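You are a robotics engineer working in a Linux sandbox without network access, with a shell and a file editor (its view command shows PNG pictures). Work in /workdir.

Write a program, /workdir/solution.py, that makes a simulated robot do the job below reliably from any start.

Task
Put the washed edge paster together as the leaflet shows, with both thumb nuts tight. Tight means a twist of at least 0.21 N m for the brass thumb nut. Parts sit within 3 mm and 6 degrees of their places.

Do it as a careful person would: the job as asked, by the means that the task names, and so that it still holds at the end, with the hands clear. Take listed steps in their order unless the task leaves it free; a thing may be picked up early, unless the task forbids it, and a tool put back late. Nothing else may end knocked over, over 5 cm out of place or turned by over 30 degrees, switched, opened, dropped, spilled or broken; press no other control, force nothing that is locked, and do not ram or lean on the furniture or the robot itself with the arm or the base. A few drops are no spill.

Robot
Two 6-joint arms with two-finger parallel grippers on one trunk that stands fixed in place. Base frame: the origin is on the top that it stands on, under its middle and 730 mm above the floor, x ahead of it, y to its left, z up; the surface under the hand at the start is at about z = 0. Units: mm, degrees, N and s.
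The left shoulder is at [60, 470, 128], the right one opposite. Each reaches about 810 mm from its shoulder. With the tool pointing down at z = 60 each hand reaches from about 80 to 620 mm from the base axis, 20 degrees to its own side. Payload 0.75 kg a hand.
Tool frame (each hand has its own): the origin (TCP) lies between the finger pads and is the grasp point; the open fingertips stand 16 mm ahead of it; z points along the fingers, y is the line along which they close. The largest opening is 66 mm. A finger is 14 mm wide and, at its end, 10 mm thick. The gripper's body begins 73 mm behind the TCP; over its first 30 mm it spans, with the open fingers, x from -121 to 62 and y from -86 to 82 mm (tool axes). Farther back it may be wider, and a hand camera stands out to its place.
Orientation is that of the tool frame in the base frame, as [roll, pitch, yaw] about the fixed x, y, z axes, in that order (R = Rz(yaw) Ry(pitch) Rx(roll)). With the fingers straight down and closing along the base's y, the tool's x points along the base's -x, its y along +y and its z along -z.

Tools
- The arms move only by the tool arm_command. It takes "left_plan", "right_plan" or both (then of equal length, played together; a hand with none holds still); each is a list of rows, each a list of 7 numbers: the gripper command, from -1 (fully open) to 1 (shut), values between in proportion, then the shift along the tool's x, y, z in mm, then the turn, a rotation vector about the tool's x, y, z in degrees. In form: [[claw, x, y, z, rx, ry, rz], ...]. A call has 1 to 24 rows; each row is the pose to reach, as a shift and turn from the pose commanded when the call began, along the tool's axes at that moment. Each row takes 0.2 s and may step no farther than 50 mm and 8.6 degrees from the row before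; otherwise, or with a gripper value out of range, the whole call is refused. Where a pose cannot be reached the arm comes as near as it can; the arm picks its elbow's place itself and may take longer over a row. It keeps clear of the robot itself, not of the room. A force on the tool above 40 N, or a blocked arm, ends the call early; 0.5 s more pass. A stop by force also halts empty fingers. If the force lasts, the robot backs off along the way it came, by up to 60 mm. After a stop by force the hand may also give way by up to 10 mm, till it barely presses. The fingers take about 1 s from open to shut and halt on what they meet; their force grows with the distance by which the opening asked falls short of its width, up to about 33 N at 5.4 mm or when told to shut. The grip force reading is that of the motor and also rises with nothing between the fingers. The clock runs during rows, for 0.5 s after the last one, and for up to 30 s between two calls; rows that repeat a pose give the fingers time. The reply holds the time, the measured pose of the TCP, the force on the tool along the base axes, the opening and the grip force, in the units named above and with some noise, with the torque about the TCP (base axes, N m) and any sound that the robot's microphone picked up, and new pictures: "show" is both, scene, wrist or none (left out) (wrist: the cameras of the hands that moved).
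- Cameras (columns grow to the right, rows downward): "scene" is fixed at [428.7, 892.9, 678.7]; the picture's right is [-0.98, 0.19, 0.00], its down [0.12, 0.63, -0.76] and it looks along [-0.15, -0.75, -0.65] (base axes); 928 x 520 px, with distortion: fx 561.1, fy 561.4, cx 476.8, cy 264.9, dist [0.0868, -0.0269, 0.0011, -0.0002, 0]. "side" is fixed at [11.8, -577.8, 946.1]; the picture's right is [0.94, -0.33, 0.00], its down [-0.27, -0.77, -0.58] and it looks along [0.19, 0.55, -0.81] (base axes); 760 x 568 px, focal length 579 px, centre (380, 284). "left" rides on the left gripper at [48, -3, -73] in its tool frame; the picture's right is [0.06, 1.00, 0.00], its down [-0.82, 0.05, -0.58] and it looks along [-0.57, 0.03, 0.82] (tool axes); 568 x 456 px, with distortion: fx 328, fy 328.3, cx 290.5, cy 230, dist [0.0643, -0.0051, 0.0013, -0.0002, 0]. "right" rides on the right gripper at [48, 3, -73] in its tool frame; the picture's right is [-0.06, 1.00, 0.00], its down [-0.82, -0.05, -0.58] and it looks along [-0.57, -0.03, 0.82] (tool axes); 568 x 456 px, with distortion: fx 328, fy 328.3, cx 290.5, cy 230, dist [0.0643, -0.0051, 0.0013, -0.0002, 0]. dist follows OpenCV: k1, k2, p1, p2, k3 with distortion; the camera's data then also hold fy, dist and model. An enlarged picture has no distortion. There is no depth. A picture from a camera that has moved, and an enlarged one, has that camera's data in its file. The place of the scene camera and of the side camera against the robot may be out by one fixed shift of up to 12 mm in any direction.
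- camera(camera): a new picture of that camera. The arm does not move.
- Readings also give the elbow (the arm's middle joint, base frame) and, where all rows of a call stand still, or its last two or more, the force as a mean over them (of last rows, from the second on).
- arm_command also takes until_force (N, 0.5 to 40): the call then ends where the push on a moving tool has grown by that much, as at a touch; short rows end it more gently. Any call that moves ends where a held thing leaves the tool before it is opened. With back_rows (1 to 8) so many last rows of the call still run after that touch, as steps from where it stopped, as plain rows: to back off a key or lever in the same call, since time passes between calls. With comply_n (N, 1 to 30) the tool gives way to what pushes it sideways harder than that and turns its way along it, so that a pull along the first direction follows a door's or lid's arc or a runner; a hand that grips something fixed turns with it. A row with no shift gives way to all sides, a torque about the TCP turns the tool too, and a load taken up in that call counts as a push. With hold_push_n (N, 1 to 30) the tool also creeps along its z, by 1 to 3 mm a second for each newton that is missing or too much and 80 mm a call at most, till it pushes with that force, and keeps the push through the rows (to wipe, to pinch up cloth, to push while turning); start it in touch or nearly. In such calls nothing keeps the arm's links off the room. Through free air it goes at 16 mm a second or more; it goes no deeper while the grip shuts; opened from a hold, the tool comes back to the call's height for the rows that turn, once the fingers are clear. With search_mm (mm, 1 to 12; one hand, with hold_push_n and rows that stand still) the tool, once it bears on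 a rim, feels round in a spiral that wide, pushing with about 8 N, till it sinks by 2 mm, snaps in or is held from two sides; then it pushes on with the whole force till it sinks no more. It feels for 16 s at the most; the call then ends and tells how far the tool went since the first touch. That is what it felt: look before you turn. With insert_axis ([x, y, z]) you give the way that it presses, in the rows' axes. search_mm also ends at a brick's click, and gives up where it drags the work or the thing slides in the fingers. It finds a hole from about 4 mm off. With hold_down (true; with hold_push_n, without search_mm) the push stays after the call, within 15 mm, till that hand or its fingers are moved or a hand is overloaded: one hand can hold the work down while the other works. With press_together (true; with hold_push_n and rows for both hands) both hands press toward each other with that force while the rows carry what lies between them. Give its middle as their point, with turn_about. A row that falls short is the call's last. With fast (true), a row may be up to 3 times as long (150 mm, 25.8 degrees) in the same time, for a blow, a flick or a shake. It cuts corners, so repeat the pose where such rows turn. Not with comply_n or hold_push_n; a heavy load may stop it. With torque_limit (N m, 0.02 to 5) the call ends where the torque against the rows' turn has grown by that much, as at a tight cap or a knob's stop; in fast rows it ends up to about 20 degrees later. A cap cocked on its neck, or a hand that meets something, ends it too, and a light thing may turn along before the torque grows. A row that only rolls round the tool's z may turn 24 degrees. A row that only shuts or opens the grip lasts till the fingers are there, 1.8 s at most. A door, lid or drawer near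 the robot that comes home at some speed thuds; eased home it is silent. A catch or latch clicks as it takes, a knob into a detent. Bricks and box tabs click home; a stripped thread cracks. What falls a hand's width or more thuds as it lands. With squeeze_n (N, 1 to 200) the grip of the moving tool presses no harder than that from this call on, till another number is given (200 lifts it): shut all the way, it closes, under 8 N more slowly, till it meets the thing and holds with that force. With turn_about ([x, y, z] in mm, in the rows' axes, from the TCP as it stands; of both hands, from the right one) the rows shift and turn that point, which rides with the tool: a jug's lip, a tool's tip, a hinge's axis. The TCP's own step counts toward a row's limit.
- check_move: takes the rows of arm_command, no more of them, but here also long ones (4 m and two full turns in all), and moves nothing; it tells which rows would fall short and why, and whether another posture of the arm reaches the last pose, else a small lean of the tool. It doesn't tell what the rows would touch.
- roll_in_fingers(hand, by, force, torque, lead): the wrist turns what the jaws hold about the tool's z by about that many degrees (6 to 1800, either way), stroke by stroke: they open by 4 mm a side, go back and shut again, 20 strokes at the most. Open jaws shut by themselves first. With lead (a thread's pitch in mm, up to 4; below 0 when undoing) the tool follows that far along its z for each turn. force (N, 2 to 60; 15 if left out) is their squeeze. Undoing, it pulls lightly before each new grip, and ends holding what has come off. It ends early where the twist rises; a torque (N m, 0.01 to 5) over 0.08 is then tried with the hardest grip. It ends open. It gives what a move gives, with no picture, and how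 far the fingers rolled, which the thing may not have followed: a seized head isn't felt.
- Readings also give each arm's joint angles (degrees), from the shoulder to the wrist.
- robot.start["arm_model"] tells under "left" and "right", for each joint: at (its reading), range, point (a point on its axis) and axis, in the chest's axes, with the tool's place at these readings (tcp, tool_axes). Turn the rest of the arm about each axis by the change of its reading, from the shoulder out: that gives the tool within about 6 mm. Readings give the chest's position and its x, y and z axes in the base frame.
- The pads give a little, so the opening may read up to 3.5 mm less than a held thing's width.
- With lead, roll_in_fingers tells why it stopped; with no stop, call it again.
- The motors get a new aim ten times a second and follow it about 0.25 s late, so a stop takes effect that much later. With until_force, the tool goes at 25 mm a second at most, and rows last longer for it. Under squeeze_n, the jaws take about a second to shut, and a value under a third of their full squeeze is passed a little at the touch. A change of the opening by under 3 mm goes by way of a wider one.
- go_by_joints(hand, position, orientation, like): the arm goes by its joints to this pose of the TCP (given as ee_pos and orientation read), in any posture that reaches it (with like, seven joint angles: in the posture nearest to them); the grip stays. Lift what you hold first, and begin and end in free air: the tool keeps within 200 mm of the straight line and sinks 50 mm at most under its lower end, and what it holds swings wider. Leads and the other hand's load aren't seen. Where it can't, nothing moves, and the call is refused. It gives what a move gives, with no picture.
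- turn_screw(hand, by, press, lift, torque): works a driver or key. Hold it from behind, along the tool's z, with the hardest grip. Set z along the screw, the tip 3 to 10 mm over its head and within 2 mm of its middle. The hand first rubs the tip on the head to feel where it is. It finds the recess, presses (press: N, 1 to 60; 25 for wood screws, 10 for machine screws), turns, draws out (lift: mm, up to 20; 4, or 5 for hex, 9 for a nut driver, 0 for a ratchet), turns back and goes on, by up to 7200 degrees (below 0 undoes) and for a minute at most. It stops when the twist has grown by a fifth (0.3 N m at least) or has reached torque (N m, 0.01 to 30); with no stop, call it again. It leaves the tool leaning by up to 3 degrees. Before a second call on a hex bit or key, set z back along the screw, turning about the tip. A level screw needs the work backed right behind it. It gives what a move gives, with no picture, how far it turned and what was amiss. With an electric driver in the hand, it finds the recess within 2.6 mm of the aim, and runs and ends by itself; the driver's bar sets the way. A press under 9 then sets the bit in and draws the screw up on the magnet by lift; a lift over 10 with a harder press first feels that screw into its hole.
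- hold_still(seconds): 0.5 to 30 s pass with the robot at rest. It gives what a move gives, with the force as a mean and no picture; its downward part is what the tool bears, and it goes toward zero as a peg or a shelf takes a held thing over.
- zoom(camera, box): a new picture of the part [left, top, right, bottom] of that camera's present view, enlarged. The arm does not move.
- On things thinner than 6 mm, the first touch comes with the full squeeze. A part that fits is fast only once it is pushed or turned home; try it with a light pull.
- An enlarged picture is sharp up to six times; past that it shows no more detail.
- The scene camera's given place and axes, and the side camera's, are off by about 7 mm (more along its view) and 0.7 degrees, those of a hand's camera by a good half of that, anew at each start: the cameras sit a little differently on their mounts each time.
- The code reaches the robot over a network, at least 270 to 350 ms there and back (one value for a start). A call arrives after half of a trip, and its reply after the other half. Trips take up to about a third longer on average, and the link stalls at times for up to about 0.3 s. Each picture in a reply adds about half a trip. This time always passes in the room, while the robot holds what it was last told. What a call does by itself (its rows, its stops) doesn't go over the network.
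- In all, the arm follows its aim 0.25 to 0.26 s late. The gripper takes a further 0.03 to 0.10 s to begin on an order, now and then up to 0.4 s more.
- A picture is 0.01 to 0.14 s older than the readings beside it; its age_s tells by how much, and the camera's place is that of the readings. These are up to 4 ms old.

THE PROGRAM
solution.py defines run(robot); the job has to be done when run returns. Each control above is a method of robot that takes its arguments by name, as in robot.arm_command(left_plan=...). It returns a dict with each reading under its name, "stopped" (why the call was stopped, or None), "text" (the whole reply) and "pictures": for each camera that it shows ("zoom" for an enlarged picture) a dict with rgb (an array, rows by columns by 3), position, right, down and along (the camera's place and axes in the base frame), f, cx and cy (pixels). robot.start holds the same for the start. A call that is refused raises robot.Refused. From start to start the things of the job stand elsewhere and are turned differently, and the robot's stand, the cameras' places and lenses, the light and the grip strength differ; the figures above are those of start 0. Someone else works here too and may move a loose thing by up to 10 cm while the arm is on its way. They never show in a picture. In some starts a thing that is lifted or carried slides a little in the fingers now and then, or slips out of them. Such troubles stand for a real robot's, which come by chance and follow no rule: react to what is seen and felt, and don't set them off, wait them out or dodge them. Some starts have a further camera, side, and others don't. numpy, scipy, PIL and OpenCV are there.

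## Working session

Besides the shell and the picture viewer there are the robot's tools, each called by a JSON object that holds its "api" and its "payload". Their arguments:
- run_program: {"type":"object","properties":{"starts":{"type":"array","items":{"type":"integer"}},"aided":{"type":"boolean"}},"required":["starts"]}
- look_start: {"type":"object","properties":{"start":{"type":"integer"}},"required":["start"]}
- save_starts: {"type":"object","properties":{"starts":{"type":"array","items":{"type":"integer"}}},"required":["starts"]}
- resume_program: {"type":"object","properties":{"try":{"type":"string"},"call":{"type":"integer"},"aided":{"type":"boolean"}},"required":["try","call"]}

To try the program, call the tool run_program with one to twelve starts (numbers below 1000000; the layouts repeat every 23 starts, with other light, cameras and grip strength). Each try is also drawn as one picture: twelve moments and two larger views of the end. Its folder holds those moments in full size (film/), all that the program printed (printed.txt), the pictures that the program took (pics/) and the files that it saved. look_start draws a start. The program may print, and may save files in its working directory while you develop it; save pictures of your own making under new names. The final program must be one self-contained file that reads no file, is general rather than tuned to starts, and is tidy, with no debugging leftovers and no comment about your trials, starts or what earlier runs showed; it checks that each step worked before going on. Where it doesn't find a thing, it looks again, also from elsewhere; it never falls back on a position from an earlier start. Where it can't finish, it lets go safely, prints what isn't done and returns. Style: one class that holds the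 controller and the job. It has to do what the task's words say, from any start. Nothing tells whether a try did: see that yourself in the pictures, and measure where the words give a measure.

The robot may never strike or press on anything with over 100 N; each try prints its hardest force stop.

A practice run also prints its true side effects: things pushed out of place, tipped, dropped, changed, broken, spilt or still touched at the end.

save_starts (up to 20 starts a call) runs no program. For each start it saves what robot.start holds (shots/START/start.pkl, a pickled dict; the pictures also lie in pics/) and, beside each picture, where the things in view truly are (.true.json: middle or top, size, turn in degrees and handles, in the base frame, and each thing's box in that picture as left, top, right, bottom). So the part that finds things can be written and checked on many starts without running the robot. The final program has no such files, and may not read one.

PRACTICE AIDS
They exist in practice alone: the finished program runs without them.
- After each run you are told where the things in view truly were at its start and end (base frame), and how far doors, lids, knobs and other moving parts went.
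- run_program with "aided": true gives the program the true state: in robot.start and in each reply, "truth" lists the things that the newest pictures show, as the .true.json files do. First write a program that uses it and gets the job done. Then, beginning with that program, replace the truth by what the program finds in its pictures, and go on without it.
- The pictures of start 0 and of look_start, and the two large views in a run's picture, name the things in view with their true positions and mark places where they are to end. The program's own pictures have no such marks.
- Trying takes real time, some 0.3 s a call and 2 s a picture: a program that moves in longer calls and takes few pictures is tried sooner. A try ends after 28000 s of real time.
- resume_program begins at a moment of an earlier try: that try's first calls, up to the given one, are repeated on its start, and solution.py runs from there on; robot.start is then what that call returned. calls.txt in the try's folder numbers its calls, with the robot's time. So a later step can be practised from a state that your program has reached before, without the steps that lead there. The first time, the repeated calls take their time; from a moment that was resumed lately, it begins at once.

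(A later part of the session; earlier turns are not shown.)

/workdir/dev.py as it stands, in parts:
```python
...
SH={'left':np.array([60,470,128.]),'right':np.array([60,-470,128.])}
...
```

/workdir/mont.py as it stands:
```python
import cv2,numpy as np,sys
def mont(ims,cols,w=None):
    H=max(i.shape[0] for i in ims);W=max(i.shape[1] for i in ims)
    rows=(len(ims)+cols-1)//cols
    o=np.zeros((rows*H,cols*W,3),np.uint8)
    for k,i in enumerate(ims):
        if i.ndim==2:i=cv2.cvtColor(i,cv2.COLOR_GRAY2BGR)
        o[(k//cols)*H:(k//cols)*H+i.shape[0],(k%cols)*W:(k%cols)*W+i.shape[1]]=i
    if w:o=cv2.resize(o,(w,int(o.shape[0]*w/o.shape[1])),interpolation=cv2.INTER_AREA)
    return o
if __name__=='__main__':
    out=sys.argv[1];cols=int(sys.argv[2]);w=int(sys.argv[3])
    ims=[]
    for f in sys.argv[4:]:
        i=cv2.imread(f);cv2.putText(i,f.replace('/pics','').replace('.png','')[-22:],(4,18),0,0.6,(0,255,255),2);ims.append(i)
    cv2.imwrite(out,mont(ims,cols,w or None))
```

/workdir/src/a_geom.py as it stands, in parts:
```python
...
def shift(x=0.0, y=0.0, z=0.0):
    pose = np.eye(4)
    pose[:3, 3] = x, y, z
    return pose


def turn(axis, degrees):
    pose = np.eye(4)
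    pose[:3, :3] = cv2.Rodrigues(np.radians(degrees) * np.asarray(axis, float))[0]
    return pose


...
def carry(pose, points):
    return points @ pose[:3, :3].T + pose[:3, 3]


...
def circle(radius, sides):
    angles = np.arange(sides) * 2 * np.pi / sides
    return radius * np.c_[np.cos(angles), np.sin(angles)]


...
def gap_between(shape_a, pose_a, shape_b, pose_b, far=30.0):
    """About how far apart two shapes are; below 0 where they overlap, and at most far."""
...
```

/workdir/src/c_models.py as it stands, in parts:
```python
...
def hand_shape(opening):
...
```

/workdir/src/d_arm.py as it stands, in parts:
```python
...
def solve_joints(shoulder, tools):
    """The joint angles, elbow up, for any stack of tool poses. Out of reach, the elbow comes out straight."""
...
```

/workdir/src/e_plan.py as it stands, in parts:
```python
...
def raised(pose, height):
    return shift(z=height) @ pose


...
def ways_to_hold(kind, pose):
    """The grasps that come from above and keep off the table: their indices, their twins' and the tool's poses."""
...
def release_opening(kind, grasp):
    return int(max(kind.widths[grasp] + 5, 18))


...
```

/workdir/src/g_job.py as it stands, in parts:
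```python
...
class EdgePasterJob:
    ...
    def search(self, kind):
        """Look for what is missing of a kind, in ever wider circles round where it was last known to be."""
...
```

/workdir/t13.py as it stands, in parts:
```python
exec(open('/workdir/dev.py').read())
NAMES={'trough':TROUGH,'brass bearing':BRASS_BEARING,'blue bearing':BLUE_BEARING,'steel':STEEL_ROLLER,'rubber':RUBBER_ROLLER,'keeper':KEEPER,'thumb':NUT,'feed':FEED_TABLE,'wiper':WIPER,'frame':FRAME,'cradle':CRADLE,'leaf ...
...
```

```bash
cd /workdir; export OMP_NUM_THREADS=1 OPENBLAS_NUM_THREADS=1; printf "exec(open('/workdir/harness.py').read())\ndef run(robot): drive(robot)\n" > solution.py
cat > t36.py <<'E'
exec(open('/workdir/dev.py').read())
import re,collections
D=[]
for f in glob.glob('runs/033*/cm.pkl'):D+=pickle.load(open(f,'rb'))
why=collections.Counter();B=[];F=[]
for hand,claw,path,text in D:
    m=re.search(r'\(row (\d+): ([^;]+); short by ([\d.]+) mm and ([\d.]+)',text);why[m[2] if m else 'ok']+=1
    op=round(33*(1-claw))
    if not m: F+=[(hand,op,T) for T in path[3:]]
    elif 'body' in m[2] and int(m[1])>4:
        k=int(m[1])-1;B.append((hand,op,raised(path[k],min(float(m[3]),10.0)),float(m[3]),'again' if f'{len(path)} (' not in text else ''));F+=[(hand,op,T) for T in path[3:k-1]]
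print(why)
pickle.dump((B,F),open('cm_sets.pkl','wb'))
def rel(hand,T):return T[:2,3]-SH[hand][:2]
near=[b for b in B if np.linalg.norm(rel(b[0],b[2]))<240];mast=[b for b in B if np.linalg.norm(rel(b[0],b[2]))>=240]
print(len(near),len(mast),collections.Counter(b[4] for b in B))
for name,S,shape in(('ped',near,PEDESTAL),('mast',mast,MAST)):
    g=np.array([gap_between(hand_shape(op),T,shape,shift(*SH[h]) if name=='ped' else np.eye(4),150) for h,op,T,*_ in S]);print(name,np.percentile(g,[0,5,25,50,75,95,100]))
import matplotlib;matplotlib.use('Agg');import matplotlib.pyplot as plt
fig,ax=plt.subplots(2,2,figsize=(14,11))
for k,(S,isped) in enumerate(((near,1),(mast,0))):
    P=np.array([np.r_[(rel(h,T) if isped else T[:2,3])*(1,1 if h=='left' else -1),T[2,3],T[2,2],op] for h,op,T,*_ in S]);up=P[:,3]<-.999
    Q=np.array([np.r_[(rel(h,T) if isped else T[:2,3])*(1,1 if h=='left' else -1),T[2,3],T[2,2]] for h,op,T in F if (np.linalg.norm(rel(h,T))<240)==isped and T[2,2]<-.999])
    ax[k,0].plot(np.hypot(Q[:,0],Q[:,1]),Q[:,2],'.',c='.8',ms=2);ax[k,0].scatter(np.hypot(P[up,0],P[up,1]),P[up,2],c=P[up,4],s=14,zorder=3)
    Q=Q[Q[:,2]<21];ax[k,1].plot(Q[:,0],Q[:,1],'x',c='.6');plt.colorbar(ax[k,1].scatter(P[up,0],P[up,1],c=P[up,2],s=25,zorder=3));ax[k,1].axis('equal')
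plt.tight_layout();plt.savefig('v/a.jpg',dpi=90)
E
python3 t36.py
```

```text
Counter({'ok': 647, "the arm would meet the robot's body": 527, 'joint 6 at its end (1 is at the shoulder)': 224, 'the arm is stretched': 1, 'the arm would meet the other arm': 1})
317 177 Counter({'': 494})
ped [-29.12  -2.7   11.    16.37  23.78  31.84  44.43]
mast [-23.72 -17.15  -6.86  -2.81   0.93  11.65  24.12]Traceback (most recent call last):
  File "/workdir/t36.py", line 19, in <module>
    import matplotlib;matplotlib.use('Agg');import matplotlib.pyplot as plt
    ^^^^^^^^^^^^^^^^^
ModuleNotFoundError: No module named 'matplotlib'
```

View /workdir/v/a.jpg

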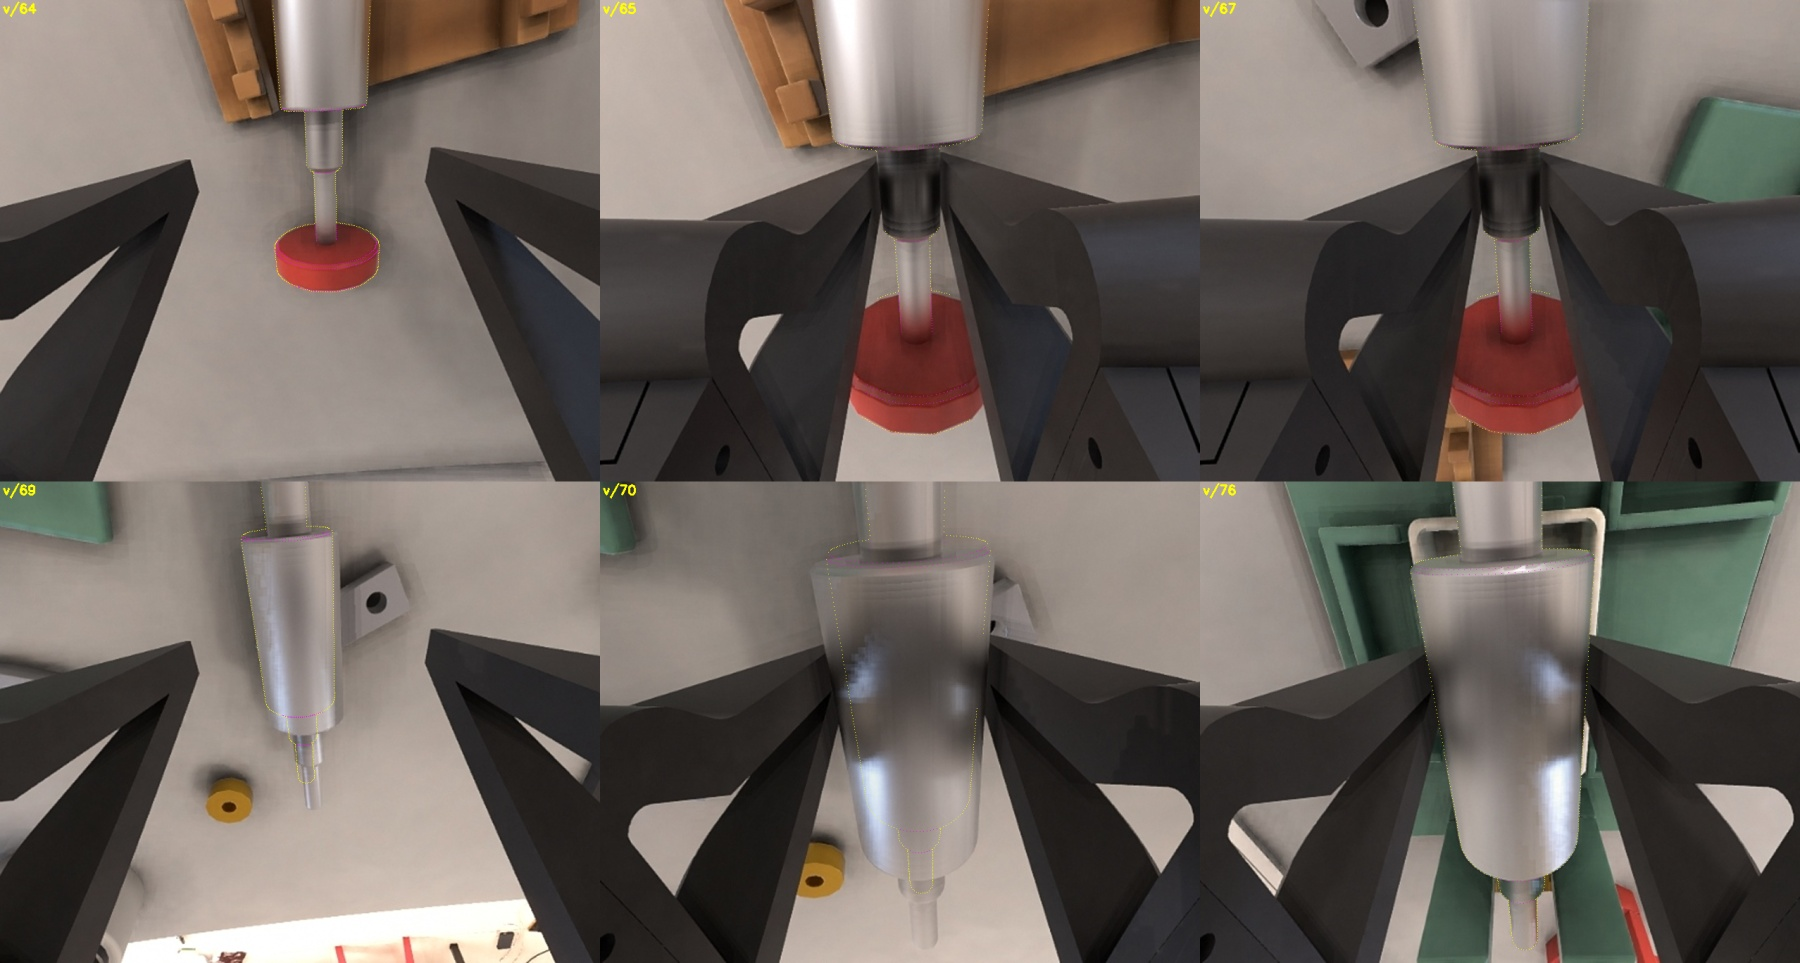

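```bash
cd /workdir; export OMP_NUM_THREADS=1 OPENBLAS_NUM_THREADS=1
cat > t37.py <<'E'
exec(open('/workdir/dev.py').read())
B,F=pickle.load(open('cm_sets.pkl','rb'))
def waist(h,T):
    S=shift(*SH[h]);q=solve_joints(S,T);return S@turn(Z,q[0])@shift(z=-128)
S=2.0;ims=[]
for isped in(1,0):
    P=[]
    for h,op,T in F:
        if (np.linalg.norm(T[:2,3]-SH[h][:2])<240)!=isped:continue
        W=waist(h,T) if isped else np.eye(4);p=carry(inv(W)@T,hand_shape(op).wire);P.append(p[np.hypot(p[:,0],p[:,1])<190])
    P=np.vstack(P)
    im=np.full((700,600,3),255,np.uint8);q=P[np.abs(P[:,1])<30];q=q[(q[:,2]<340)&(q[:,0]>-100)]
    im[np.clip((690-S*q[:,2]).astype(int),0,699),np.clip((200+S*q[:,0]).astype(int),0,599)]=(200,120,0)
    for z in range(0,341,20):cv2.putText(im,str(z),(0,int(690-S*z)),0,.4,(0,0,0),1);cv2.line(im,(190,int(690-S*z)),(200,int(690-S*z)),(0,0,0))
    for x in range(0,200,20):cv2.line(im,(int(200+S*x),0),(int(200+S*x),700),(0,0,255) if x%100==0 else (200,200,255))
    row=[im]
    for zs in(((0,50),(50,100)),((100,150),(150,200))):
        col=[]
        for z0,z1 in zs:
            im=np.full((350,350,3),255,np.uint8);q=P[(P[:,2]>z0)&(P[:,2]<z1)]
            im[np.clip((175-q[:,1]).astype(int),0,349),np.clip((175+q[:,0]).astype(int),0,349)]=(200,120,0)
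            for r in(50,100):cv2.circle(im,(175,175),r,(0,0,255))
            cv2.putText(im,f'{z0}-{z1}',(0,14),0,.5,(0,0,0),1);col.append(im)
        row.append(np.vstack(col))
    ims.append(np.hstack(row))
cv2.imwrite('v/a.jpg',np.vstack(ims))
E
python3 t37.py
```

```text
(no output)
```

View /workdir/v/a.jpg

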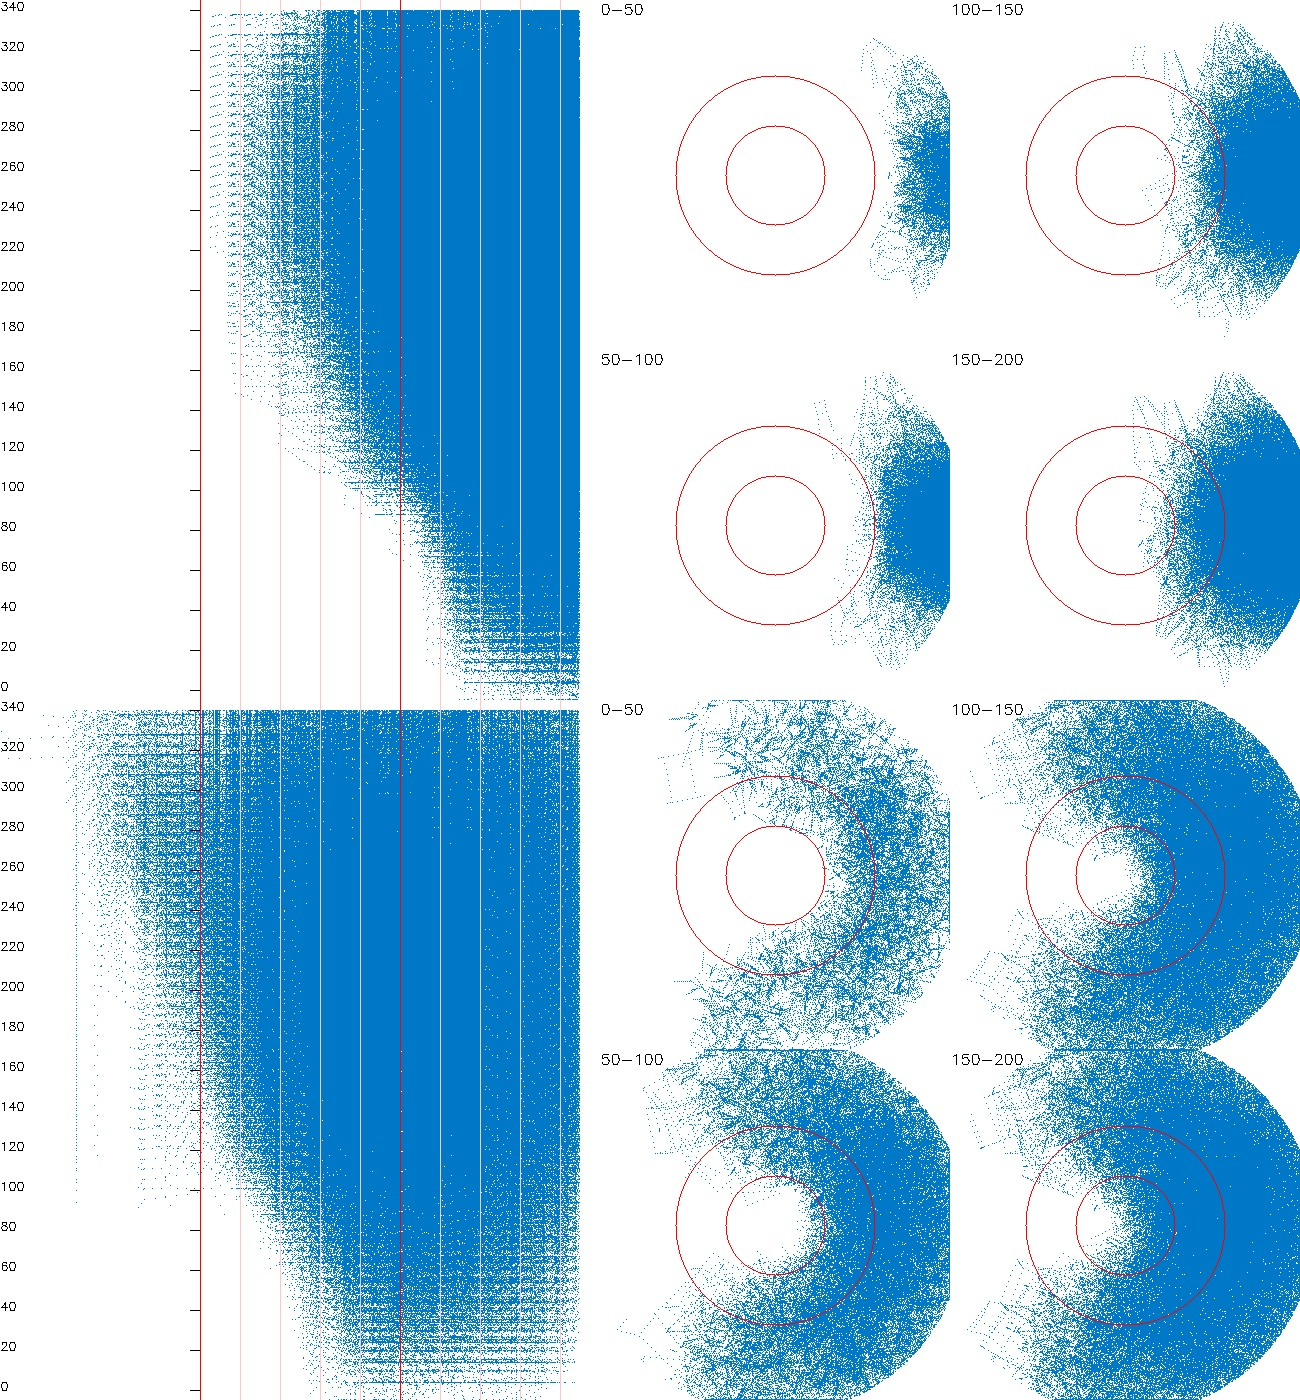

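```bash
cd /workdir; export OMP_NUM_THREADS=1 OPENBLAS_NUM_THREADS=1
cat > t38.py <<'E'
exec(open('/workdir/dev.py').read())
B,F=pickle.load(open('cm_sets.pkl','rb'))
rows=[]
for h,op,T,short,_ in B:
    d=T[:2,3]-SH[h][:2]
    if np.linalg.norm(d)<240 and T[2,2]<-.999:
        q=solve_joints(shift(*SH[h]),T);rows.append((np.linalg.norm(d),T[2,3],q[5],op,q[0]*(1 if h=='left' else -1),q[1],q[2],short))
for r in sorted(rows)[::2]:print(' '.join(f'{v:6.0f}' for v in r))
fr=[(np.linalg.norm(T[:2,3]-SH[h][:2]),solve_joints(shift(*SH[h]),T)[5],op) for h,op,T in F if T[2,2]<-.999 and T[2,3]<21]
print(np.array(sorted(fr)[:14]).round().T)
E
python3 t38.py
```

```text
   115    105    -19     33    -17    -46    150      5
   116    108     21     33   -104    -46    150      8
   117    108     21     33    -99    -46    150      8
   117    104      2     66   -110    -46    150      4
   118    108     69     16    -80    -46    150      8
   118    104     43     33     25    -45    150      4
   119    104   -133     33     28    -45    150      4
   119    105   -141     66     38    -45    150      5
   121    105    109     16    -15    -46    150      5
   122    108    -74     16    -54    -45    149      8
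   123    100    -98     16    -47    -44    150     13
   123    105     76     16    -16    -44    150      5
   124    105     95     16    -47    -44    150      5
   124    108     96     16    -67    -44    149      8
   125    108   -107     66    -72    -44    149      8
   126    100    110     66    -52    -43    150     13
   127    107    -96     33    -69    -43    149      7
   128    100    -32     66    -81    -45    151     12
   128    108   -156     33    -90    -43    149      8
   129    104     27     33      6    -43    149      4
   129    100    -62     33    -32    -42    150     12
   129    107    -65     33   -120    -43    149      7
   130    108    -76     16   -121    -43    148      8
   132    107    -77     66    -92    -42    148      7
   132    100    -92     66    -48    -41    149     12
   132     40    -10     66      9    -33    158     11
   133    108   -107     33    -78    -42    148      8
   135    105    108     33     21    -42    149      5
   135    105    -84     66      6    -41    148      5
   136     65   -160     16    -36    -36    154      5
   137    100     37     33     -1    -40    149     12
   137    100   -118     33    -35    -40    149     12
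   138    107    -53     16    -90    -40    147      7
   139     44     19     16     17    -32    157      4
   139     67    -22     33    -95    -36    153      7
   139    100    101     33    -42    -39    148     12
   140    100     47     66    -37    -39    148     11
   141     79    124     66    -65    -39    152      9
   143    100    -45     33    -15    -39    148     12
   143     69    157     66   -100    -35    153      9
   143    108    133     33    -97    -39    147      8
   144    100   -118     33    -11    -38    148     13
   145     40    162     16     36    -30    156     12
   145    107    -60     66   -102    -38    147      7
   146     64   -140     66    -56    -33    153      4
   147    107    -77     33   -103    -38    146      7
   147     46   -143     16    -61    -30    155      6
   147    100     98     66    -38    -37    147     13
   147    105    -54     66   -124    -38    147      5
   148    107     80     16    -98    -38    146      7
   148     70    143     33     13    -34    152     12
   149     70   -134     66     -5    -33    152     12
   149    104    106     16     -1    -37    147      4
   149     65    143     33      0    -33    152      5
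   150     75    135     16   -106    -34    151      5
   150     44    154     66     39    -29    155      4
   151    106     57     16   -104    -37    146      6
   151    100     95     16    -15    -36    147     13
   153    100    115     66    -41    -36    147     12
   153    104     93     33     38    -36    146      4
   154     70   -102     33    -71    -32    151     10
   155     74    116     33     13    -32    150      4
   156     65   -125     33    -63    -31    151      5
   156    106    -96     66   -121    -36    145      6
   157     76     58     33   -107    -32    150      6
   158     29    161     33    -47    -24    155      9
   159     45     36     33    -85    -27    153      5
   160     65     48     66    -12    -30    151      5
   161     65    129     33    -21    -30    150      5
   162     90    -81     33     25    -33    147     12
   162     70    -65     16    -48    -30    150     11
   163     68     96     66      2    -30    150      8
   164     70     85     33    -34    -30    149     12
   166     65     50     16    -54    -29    150      5
   166     67     62     16     21    -29    149      7
   167     70   -113     33   -100    -29    149     10
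   170     68    -72     33     30    -28    149      8
   170     64    -60     16    -41    -27    149      4
   171     54    -73     33   -100    -25    150      4
   173     40    -41     66     10    -23    152     12
   173     44     92     66   -107    -23    151      4
   174     44     68     16     10    -23    151      4
   179     40     70     33    -24    -21    151     11
   181     40    106     33    -44    -21    150     10
[[141. 142. 145. 148. 151. 151. 151. 152. 156. 157. 159. 160. 160. 160.]
 [ -5.  -6. -11.   1.  12.  11.  11. -10.  31.  17.  37. 155. -21. 156.]
 [ 66.  16.  66.  66.  66.  33.  66.  66.  33.  33.  33.  66.  66.  33.]]
```

```bash
cd /workdir; export OMP_NUM_THREADS=1 OPENBLAS_NUM_THREADS=1
cat > t39.py <<'E'
exec(open('/workdir/dev.py').read())
from scipy.optimize import minimize
B,F=pickle.load(open('cm_sets.pkl','rb'))
def prep(S,isped):
    out=[]
    for h,op,T,*_ in S:
        if (np.linalg.norm(T[:2,3]-SH[h][:2])<240)==isped: out.append(shift(*-SH[h][:2])@T if isped else T)
    return np.array(out)
def model(p,T,isped):
    # bar of the hand: segment along y; axis of the hand: segment along z; body: cone with a flat top
    hl,zb,R0,R1,top,Rf,lean=p
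    pts=np.array([(0,y*hl,zb) for y in np.linspace(-1,1,9)]);P=T[:,None,:3,3]+np.einsum('nij,kj->nki',T[:,:3,:3],pts)
    r=np.hypot(P[...,0]+lean*np.maximum(P[...,2]-60,0),P[...,1]);a=r-(R0+(R1-R0)*(P[...,2]-100)/100);g=np.maximum(a,P[...,2]-top).min(1)
    tip=T[:,:3,3]+T[:,:3,2]*0;g2=np.maximum(np.hypot(tip[:,0],tip[:,1])-Rf,tip[:,2]-(40 if isped else 70))
    return np.minimum(g,g2)
for isped,p0 in((1,[60,-74,125,90,178,130,0]),(0,[60,-74,60,50,900,65,0.25])):
    b,f=prep(B,isped),prep(F,isped)
    def loss(p):
        gb,gf=model(p,b,isped),model(p,f,isped);return np.mean(np.log1p((gb/4)**2))*len(b)+0.5*np.log1p((np.minimum(gf,0)/4)**2).sum()
    r=minimize(loss,p0,method='Powell');r=minimize(loss,r.x,method='Nelder-Mead');p=r.x;gb,gf=model(p,b,isped),model(p,f,isped)
    print(p,'blocked',np.percentile(gb,[0,2,10,50,90,98,100]),'free',np.percentile(gf,[0,.1,1,2]))
E
python3 t39.py
```

```text
[ 39.91 -39.84 131.22  93.84 143.99 131.9    0.01] blocked [-20.84 -13.9   -6.22   0.84   9.43  24.86  35.3 ] free [-13.42  -7.73   1.56   5.46]
[ 39.73 -76.51  76.87  61.9  950.29  66.09   0.21] blocked [-12.39  -9.17  -4.01   4.04  48.07  65.71  85.3 ] free [-7.55 -4.74  1.27  3.98]
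```

```bash
cd /workdir; export OMP_NUM_THREADS=1 OPENBLAS_NUM_THREADS=1
cat > t40.py <<'E'
exec(open('/workdir/t13.py').read().split("if __name__")[0])
for kind in (TROUGH,BRASS_BEARING,BLUE_BEARING,KEEPER,NUT,FEED_TABLE,WIPER):
    holds=[]
    for rest in kind.rests:
        w=ways_to_hold(kind,rest);ok={g:c for g,c in sorted(zip(w.grasps,w.costs),key=lambda x:-x[1]) if gap_between(hand_shape(release_opening(kind,g)),kind.grasps[g],kind.shape,np.eye(4))>.8};holds.append(ok)
    print(kind.name,len(kind.grasps))
    for k,rest in enumerate(kind.rests):
        print('  ',k,'down',-rest[2,:3],'h',round(carry(rest,kind.centre)[2]),len(holds[k]),' '.join(f"{min([holds[k][g]+h[g] for g in holds[k] if g in h],default=99):5.1f}" for h in holds))
E
python3 t40.py; grep -A3 "wiper" runs/032_start54/log.txt | head -30 | cut -c1-140
```

```text
trough 216
   0 down [-0. -0. -1.] h 10 44   0.0   4.6  99.0  99.0
   1 down [-1. -0. -0.] h 46 146   4.6   0.0   7.6   6.6
   2 down [-0. -1. -0.] h 28 26  99.0   7.6   3.0  99.0
   3 down [-0. -0.  1.] h 16 22  99.0   6.6  99.0   2.0
brass bearing 144
   0 down [-0. -0. -1.] h 11 40   0.0   7.6   4.9  99.0
   1 down [-1. -0. -0.] h 13 22   7.6   3.0  99.0   7.6
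   2 down [-0. -1. -0.] h 16 44   4.9  99.0   0.0   4.6
   3 down [-0. -0.  1.] h 13 44  99.0   7.6   4.6   0.0
blue bearing 216
   0 down [-0. -0. -1.] h 15 68   0.0   7.6   4.6  99.0
   1 down [-1. -0. -0.] h 13 22   7.6   3.0  99.0   7.6
   2 down [-0. -1. -0.] h 16 70   4.6  99.0   0.0   4.6
   3 down [-0. -0.  1.] h 19 50  99.0   7.6   4.6   0.0
keeper plate 216
   0 down [-0. -0. -1.] h 6 42   0.1  99.0   7.7
   1 down [-1. -0. -0.] h 11 42  99.0   3.0   7.6
   2 down [-0. -1. -0.] h 36 144   7.7   7.6   0.0
thumb nut 144
   0 down [-0. -0. -1.] h 10 36   0.0   1.5   5.6  99.0
   1 down [-0.58 -0.44 -0.69] h 13 76   1.5   0.6   1.9  99.0
   2 down [-0.61  0.79 -0.  ] h 14 80   5.6   1.9   1.0   8.5
   3 down [-0. -0.  1.] h 7 24  99.0  99.0   8.5   0.7
feed table 432
   0 down [-0. -0. -1.] h 43 90   0.0   3.4   4.6   7.6   7.6  99.0  99.0  99.0  99.0
   1 down [-0.    0.97 -0.23] h 28 45   3.4   0.1  99.0  99.0  99.0   3.6  13.6  13.6   9.0
   2 down [-0. -1. -0.] h 24 31   4.6  99.0   0.9  99.0  99.0  99.0  12.2  12.2   7.6
   3 down [-1. -0. -0.] h 53 33   7.6  99.0  99.0   3.0  99.0  99.0   5.4  10.3   7.6
   4 down [ 1. -0. -0.] h 53 33   7.6  99.0  99.0  99.0   3.0  99.0  10.3   5.4   7.6
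   5 down [-0.    0.81  0.59] h 32 51  99.0   3.6  99.0  99.0  99.0   3.0   9.4   9.4   4.6
   6 down [-0.41 -0.    0.91] h 34 81  99.0  13.6  12.2   5.4  10.3   9.4   3.0   4.4   3.3
   7 down [ 0.41 -0.    0.91] h 34 81  99.0  13.6  12.2  10.3   5.4   9.4   4.4   3.0   3.3
   8 down [-0. -0.  1.] h 35 88  99.0   9.0   7.6   7.6   7.6   4.6   3.3   3.3   3.0
wiper 504
   0 down [-0. -0. -1.] h 34 78   0.0  99.0   4.6   4.6  99.0  99.0  99.0
   1 down [-0.   -0.89 -0.45] h 20 12  99.0  14.6  99.0  99.0  99.0  14.3  99.0
   2 down [-1. -0. -0.] h 40 53   4.6  99.0   0.0  99.0   8.0  99.0  99.0
   3 down [ 1. -0. -0.] h 40 53   4.6  99.0  99.0   0.0   8.0  99.0  99.0
   4 down [-0.    0.99  0.13] h 10 44  99.0  99.0   8.0   8.0   4.0  99.0  99.0
   5 down [-0.   -0.9   0.44] h 22 12  99.0  14.3  99.0  99.0  99.0  14.1  99.0
   6 down [-0. -0.  1.] h 41 0  99.0  99.0  99.0  99.0  99.0  99.0  99.0
  wiper: 0.84@[129. 306.   0.] 0.64@[130. 372.  33.] 0.31@[130. 354.  -1.]
  steel roller: 0.70@[ 121. -208.   20.] 0.25@[529. 680.  13.] 0.13@[469. 656.  16.]
  blue bearing: 0.75@[531. 200.   1.] 0.72@[145.  55.   1.]
  blue bearing: 0.72@[145.  55.   1.]
--
== call 524 t=1072.0 wiper
Trouble: no hand can take the wiper to its place.
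== call 524 t=1072.0 wiper
  wiper: 0.91@[129. 307.  -1.] 0.58@[130. 302.  32.] 0.38@[133. 322.  75.]
Trouble: no hand can take the wiper to its place.
== call 530 t=1085.3 wiper
  wiper: 0.92@[129. 307.  -1.] 0.59@[130. 302.  32.] 0.38@[134. 322.  75.]
Trouble: no hand can take the wiper to its place.
== call 534 t=1094.1 wiper
  wiper: 0.92@[129. 307.  -1.] 0.60@[130. 302.  32.] 0.38@[133. 322.  75.]
Trouble: no hand can take the wiper to its place.
== call 538 t=1102.8 wiper
  wiper: 0.91@[129. 307.  -1.] 0.59@[130. 302.  32.] 0.38@[130. 369.  19.]
Trouble: no hand can take the wiper to its place.
== call 542 t=1111.9 wiper
  wiper: 0.92@[129. 307.  -1.] 0.59@[130. 302.  32.] 0.38@[133. 322.  75.]
Trouble: no hand can take the wiper to its place.
== call 546 t=1120.8 wiper
  wiper: 0.92@[129. 306.  -1.] 0.59@[130. 302.  32.] 0.42@[130. 369.  19.]
Trouble: no hand can take the wiper to its place.
== call 550 t=1130.3 wiper
  wiper: 0.93@[129. 306.  -1.] 0.58@[130. 302.  32.] 0.39@[130. 369.  19.]
Trouble: no hand can take the wiper to its place.
== call 554 t=1139.0 wiper
  wiper: 0.93@[129. 306.  -1.] 0.60@[130. 302.  32.] 0.40@[130. 369.  19.]
```

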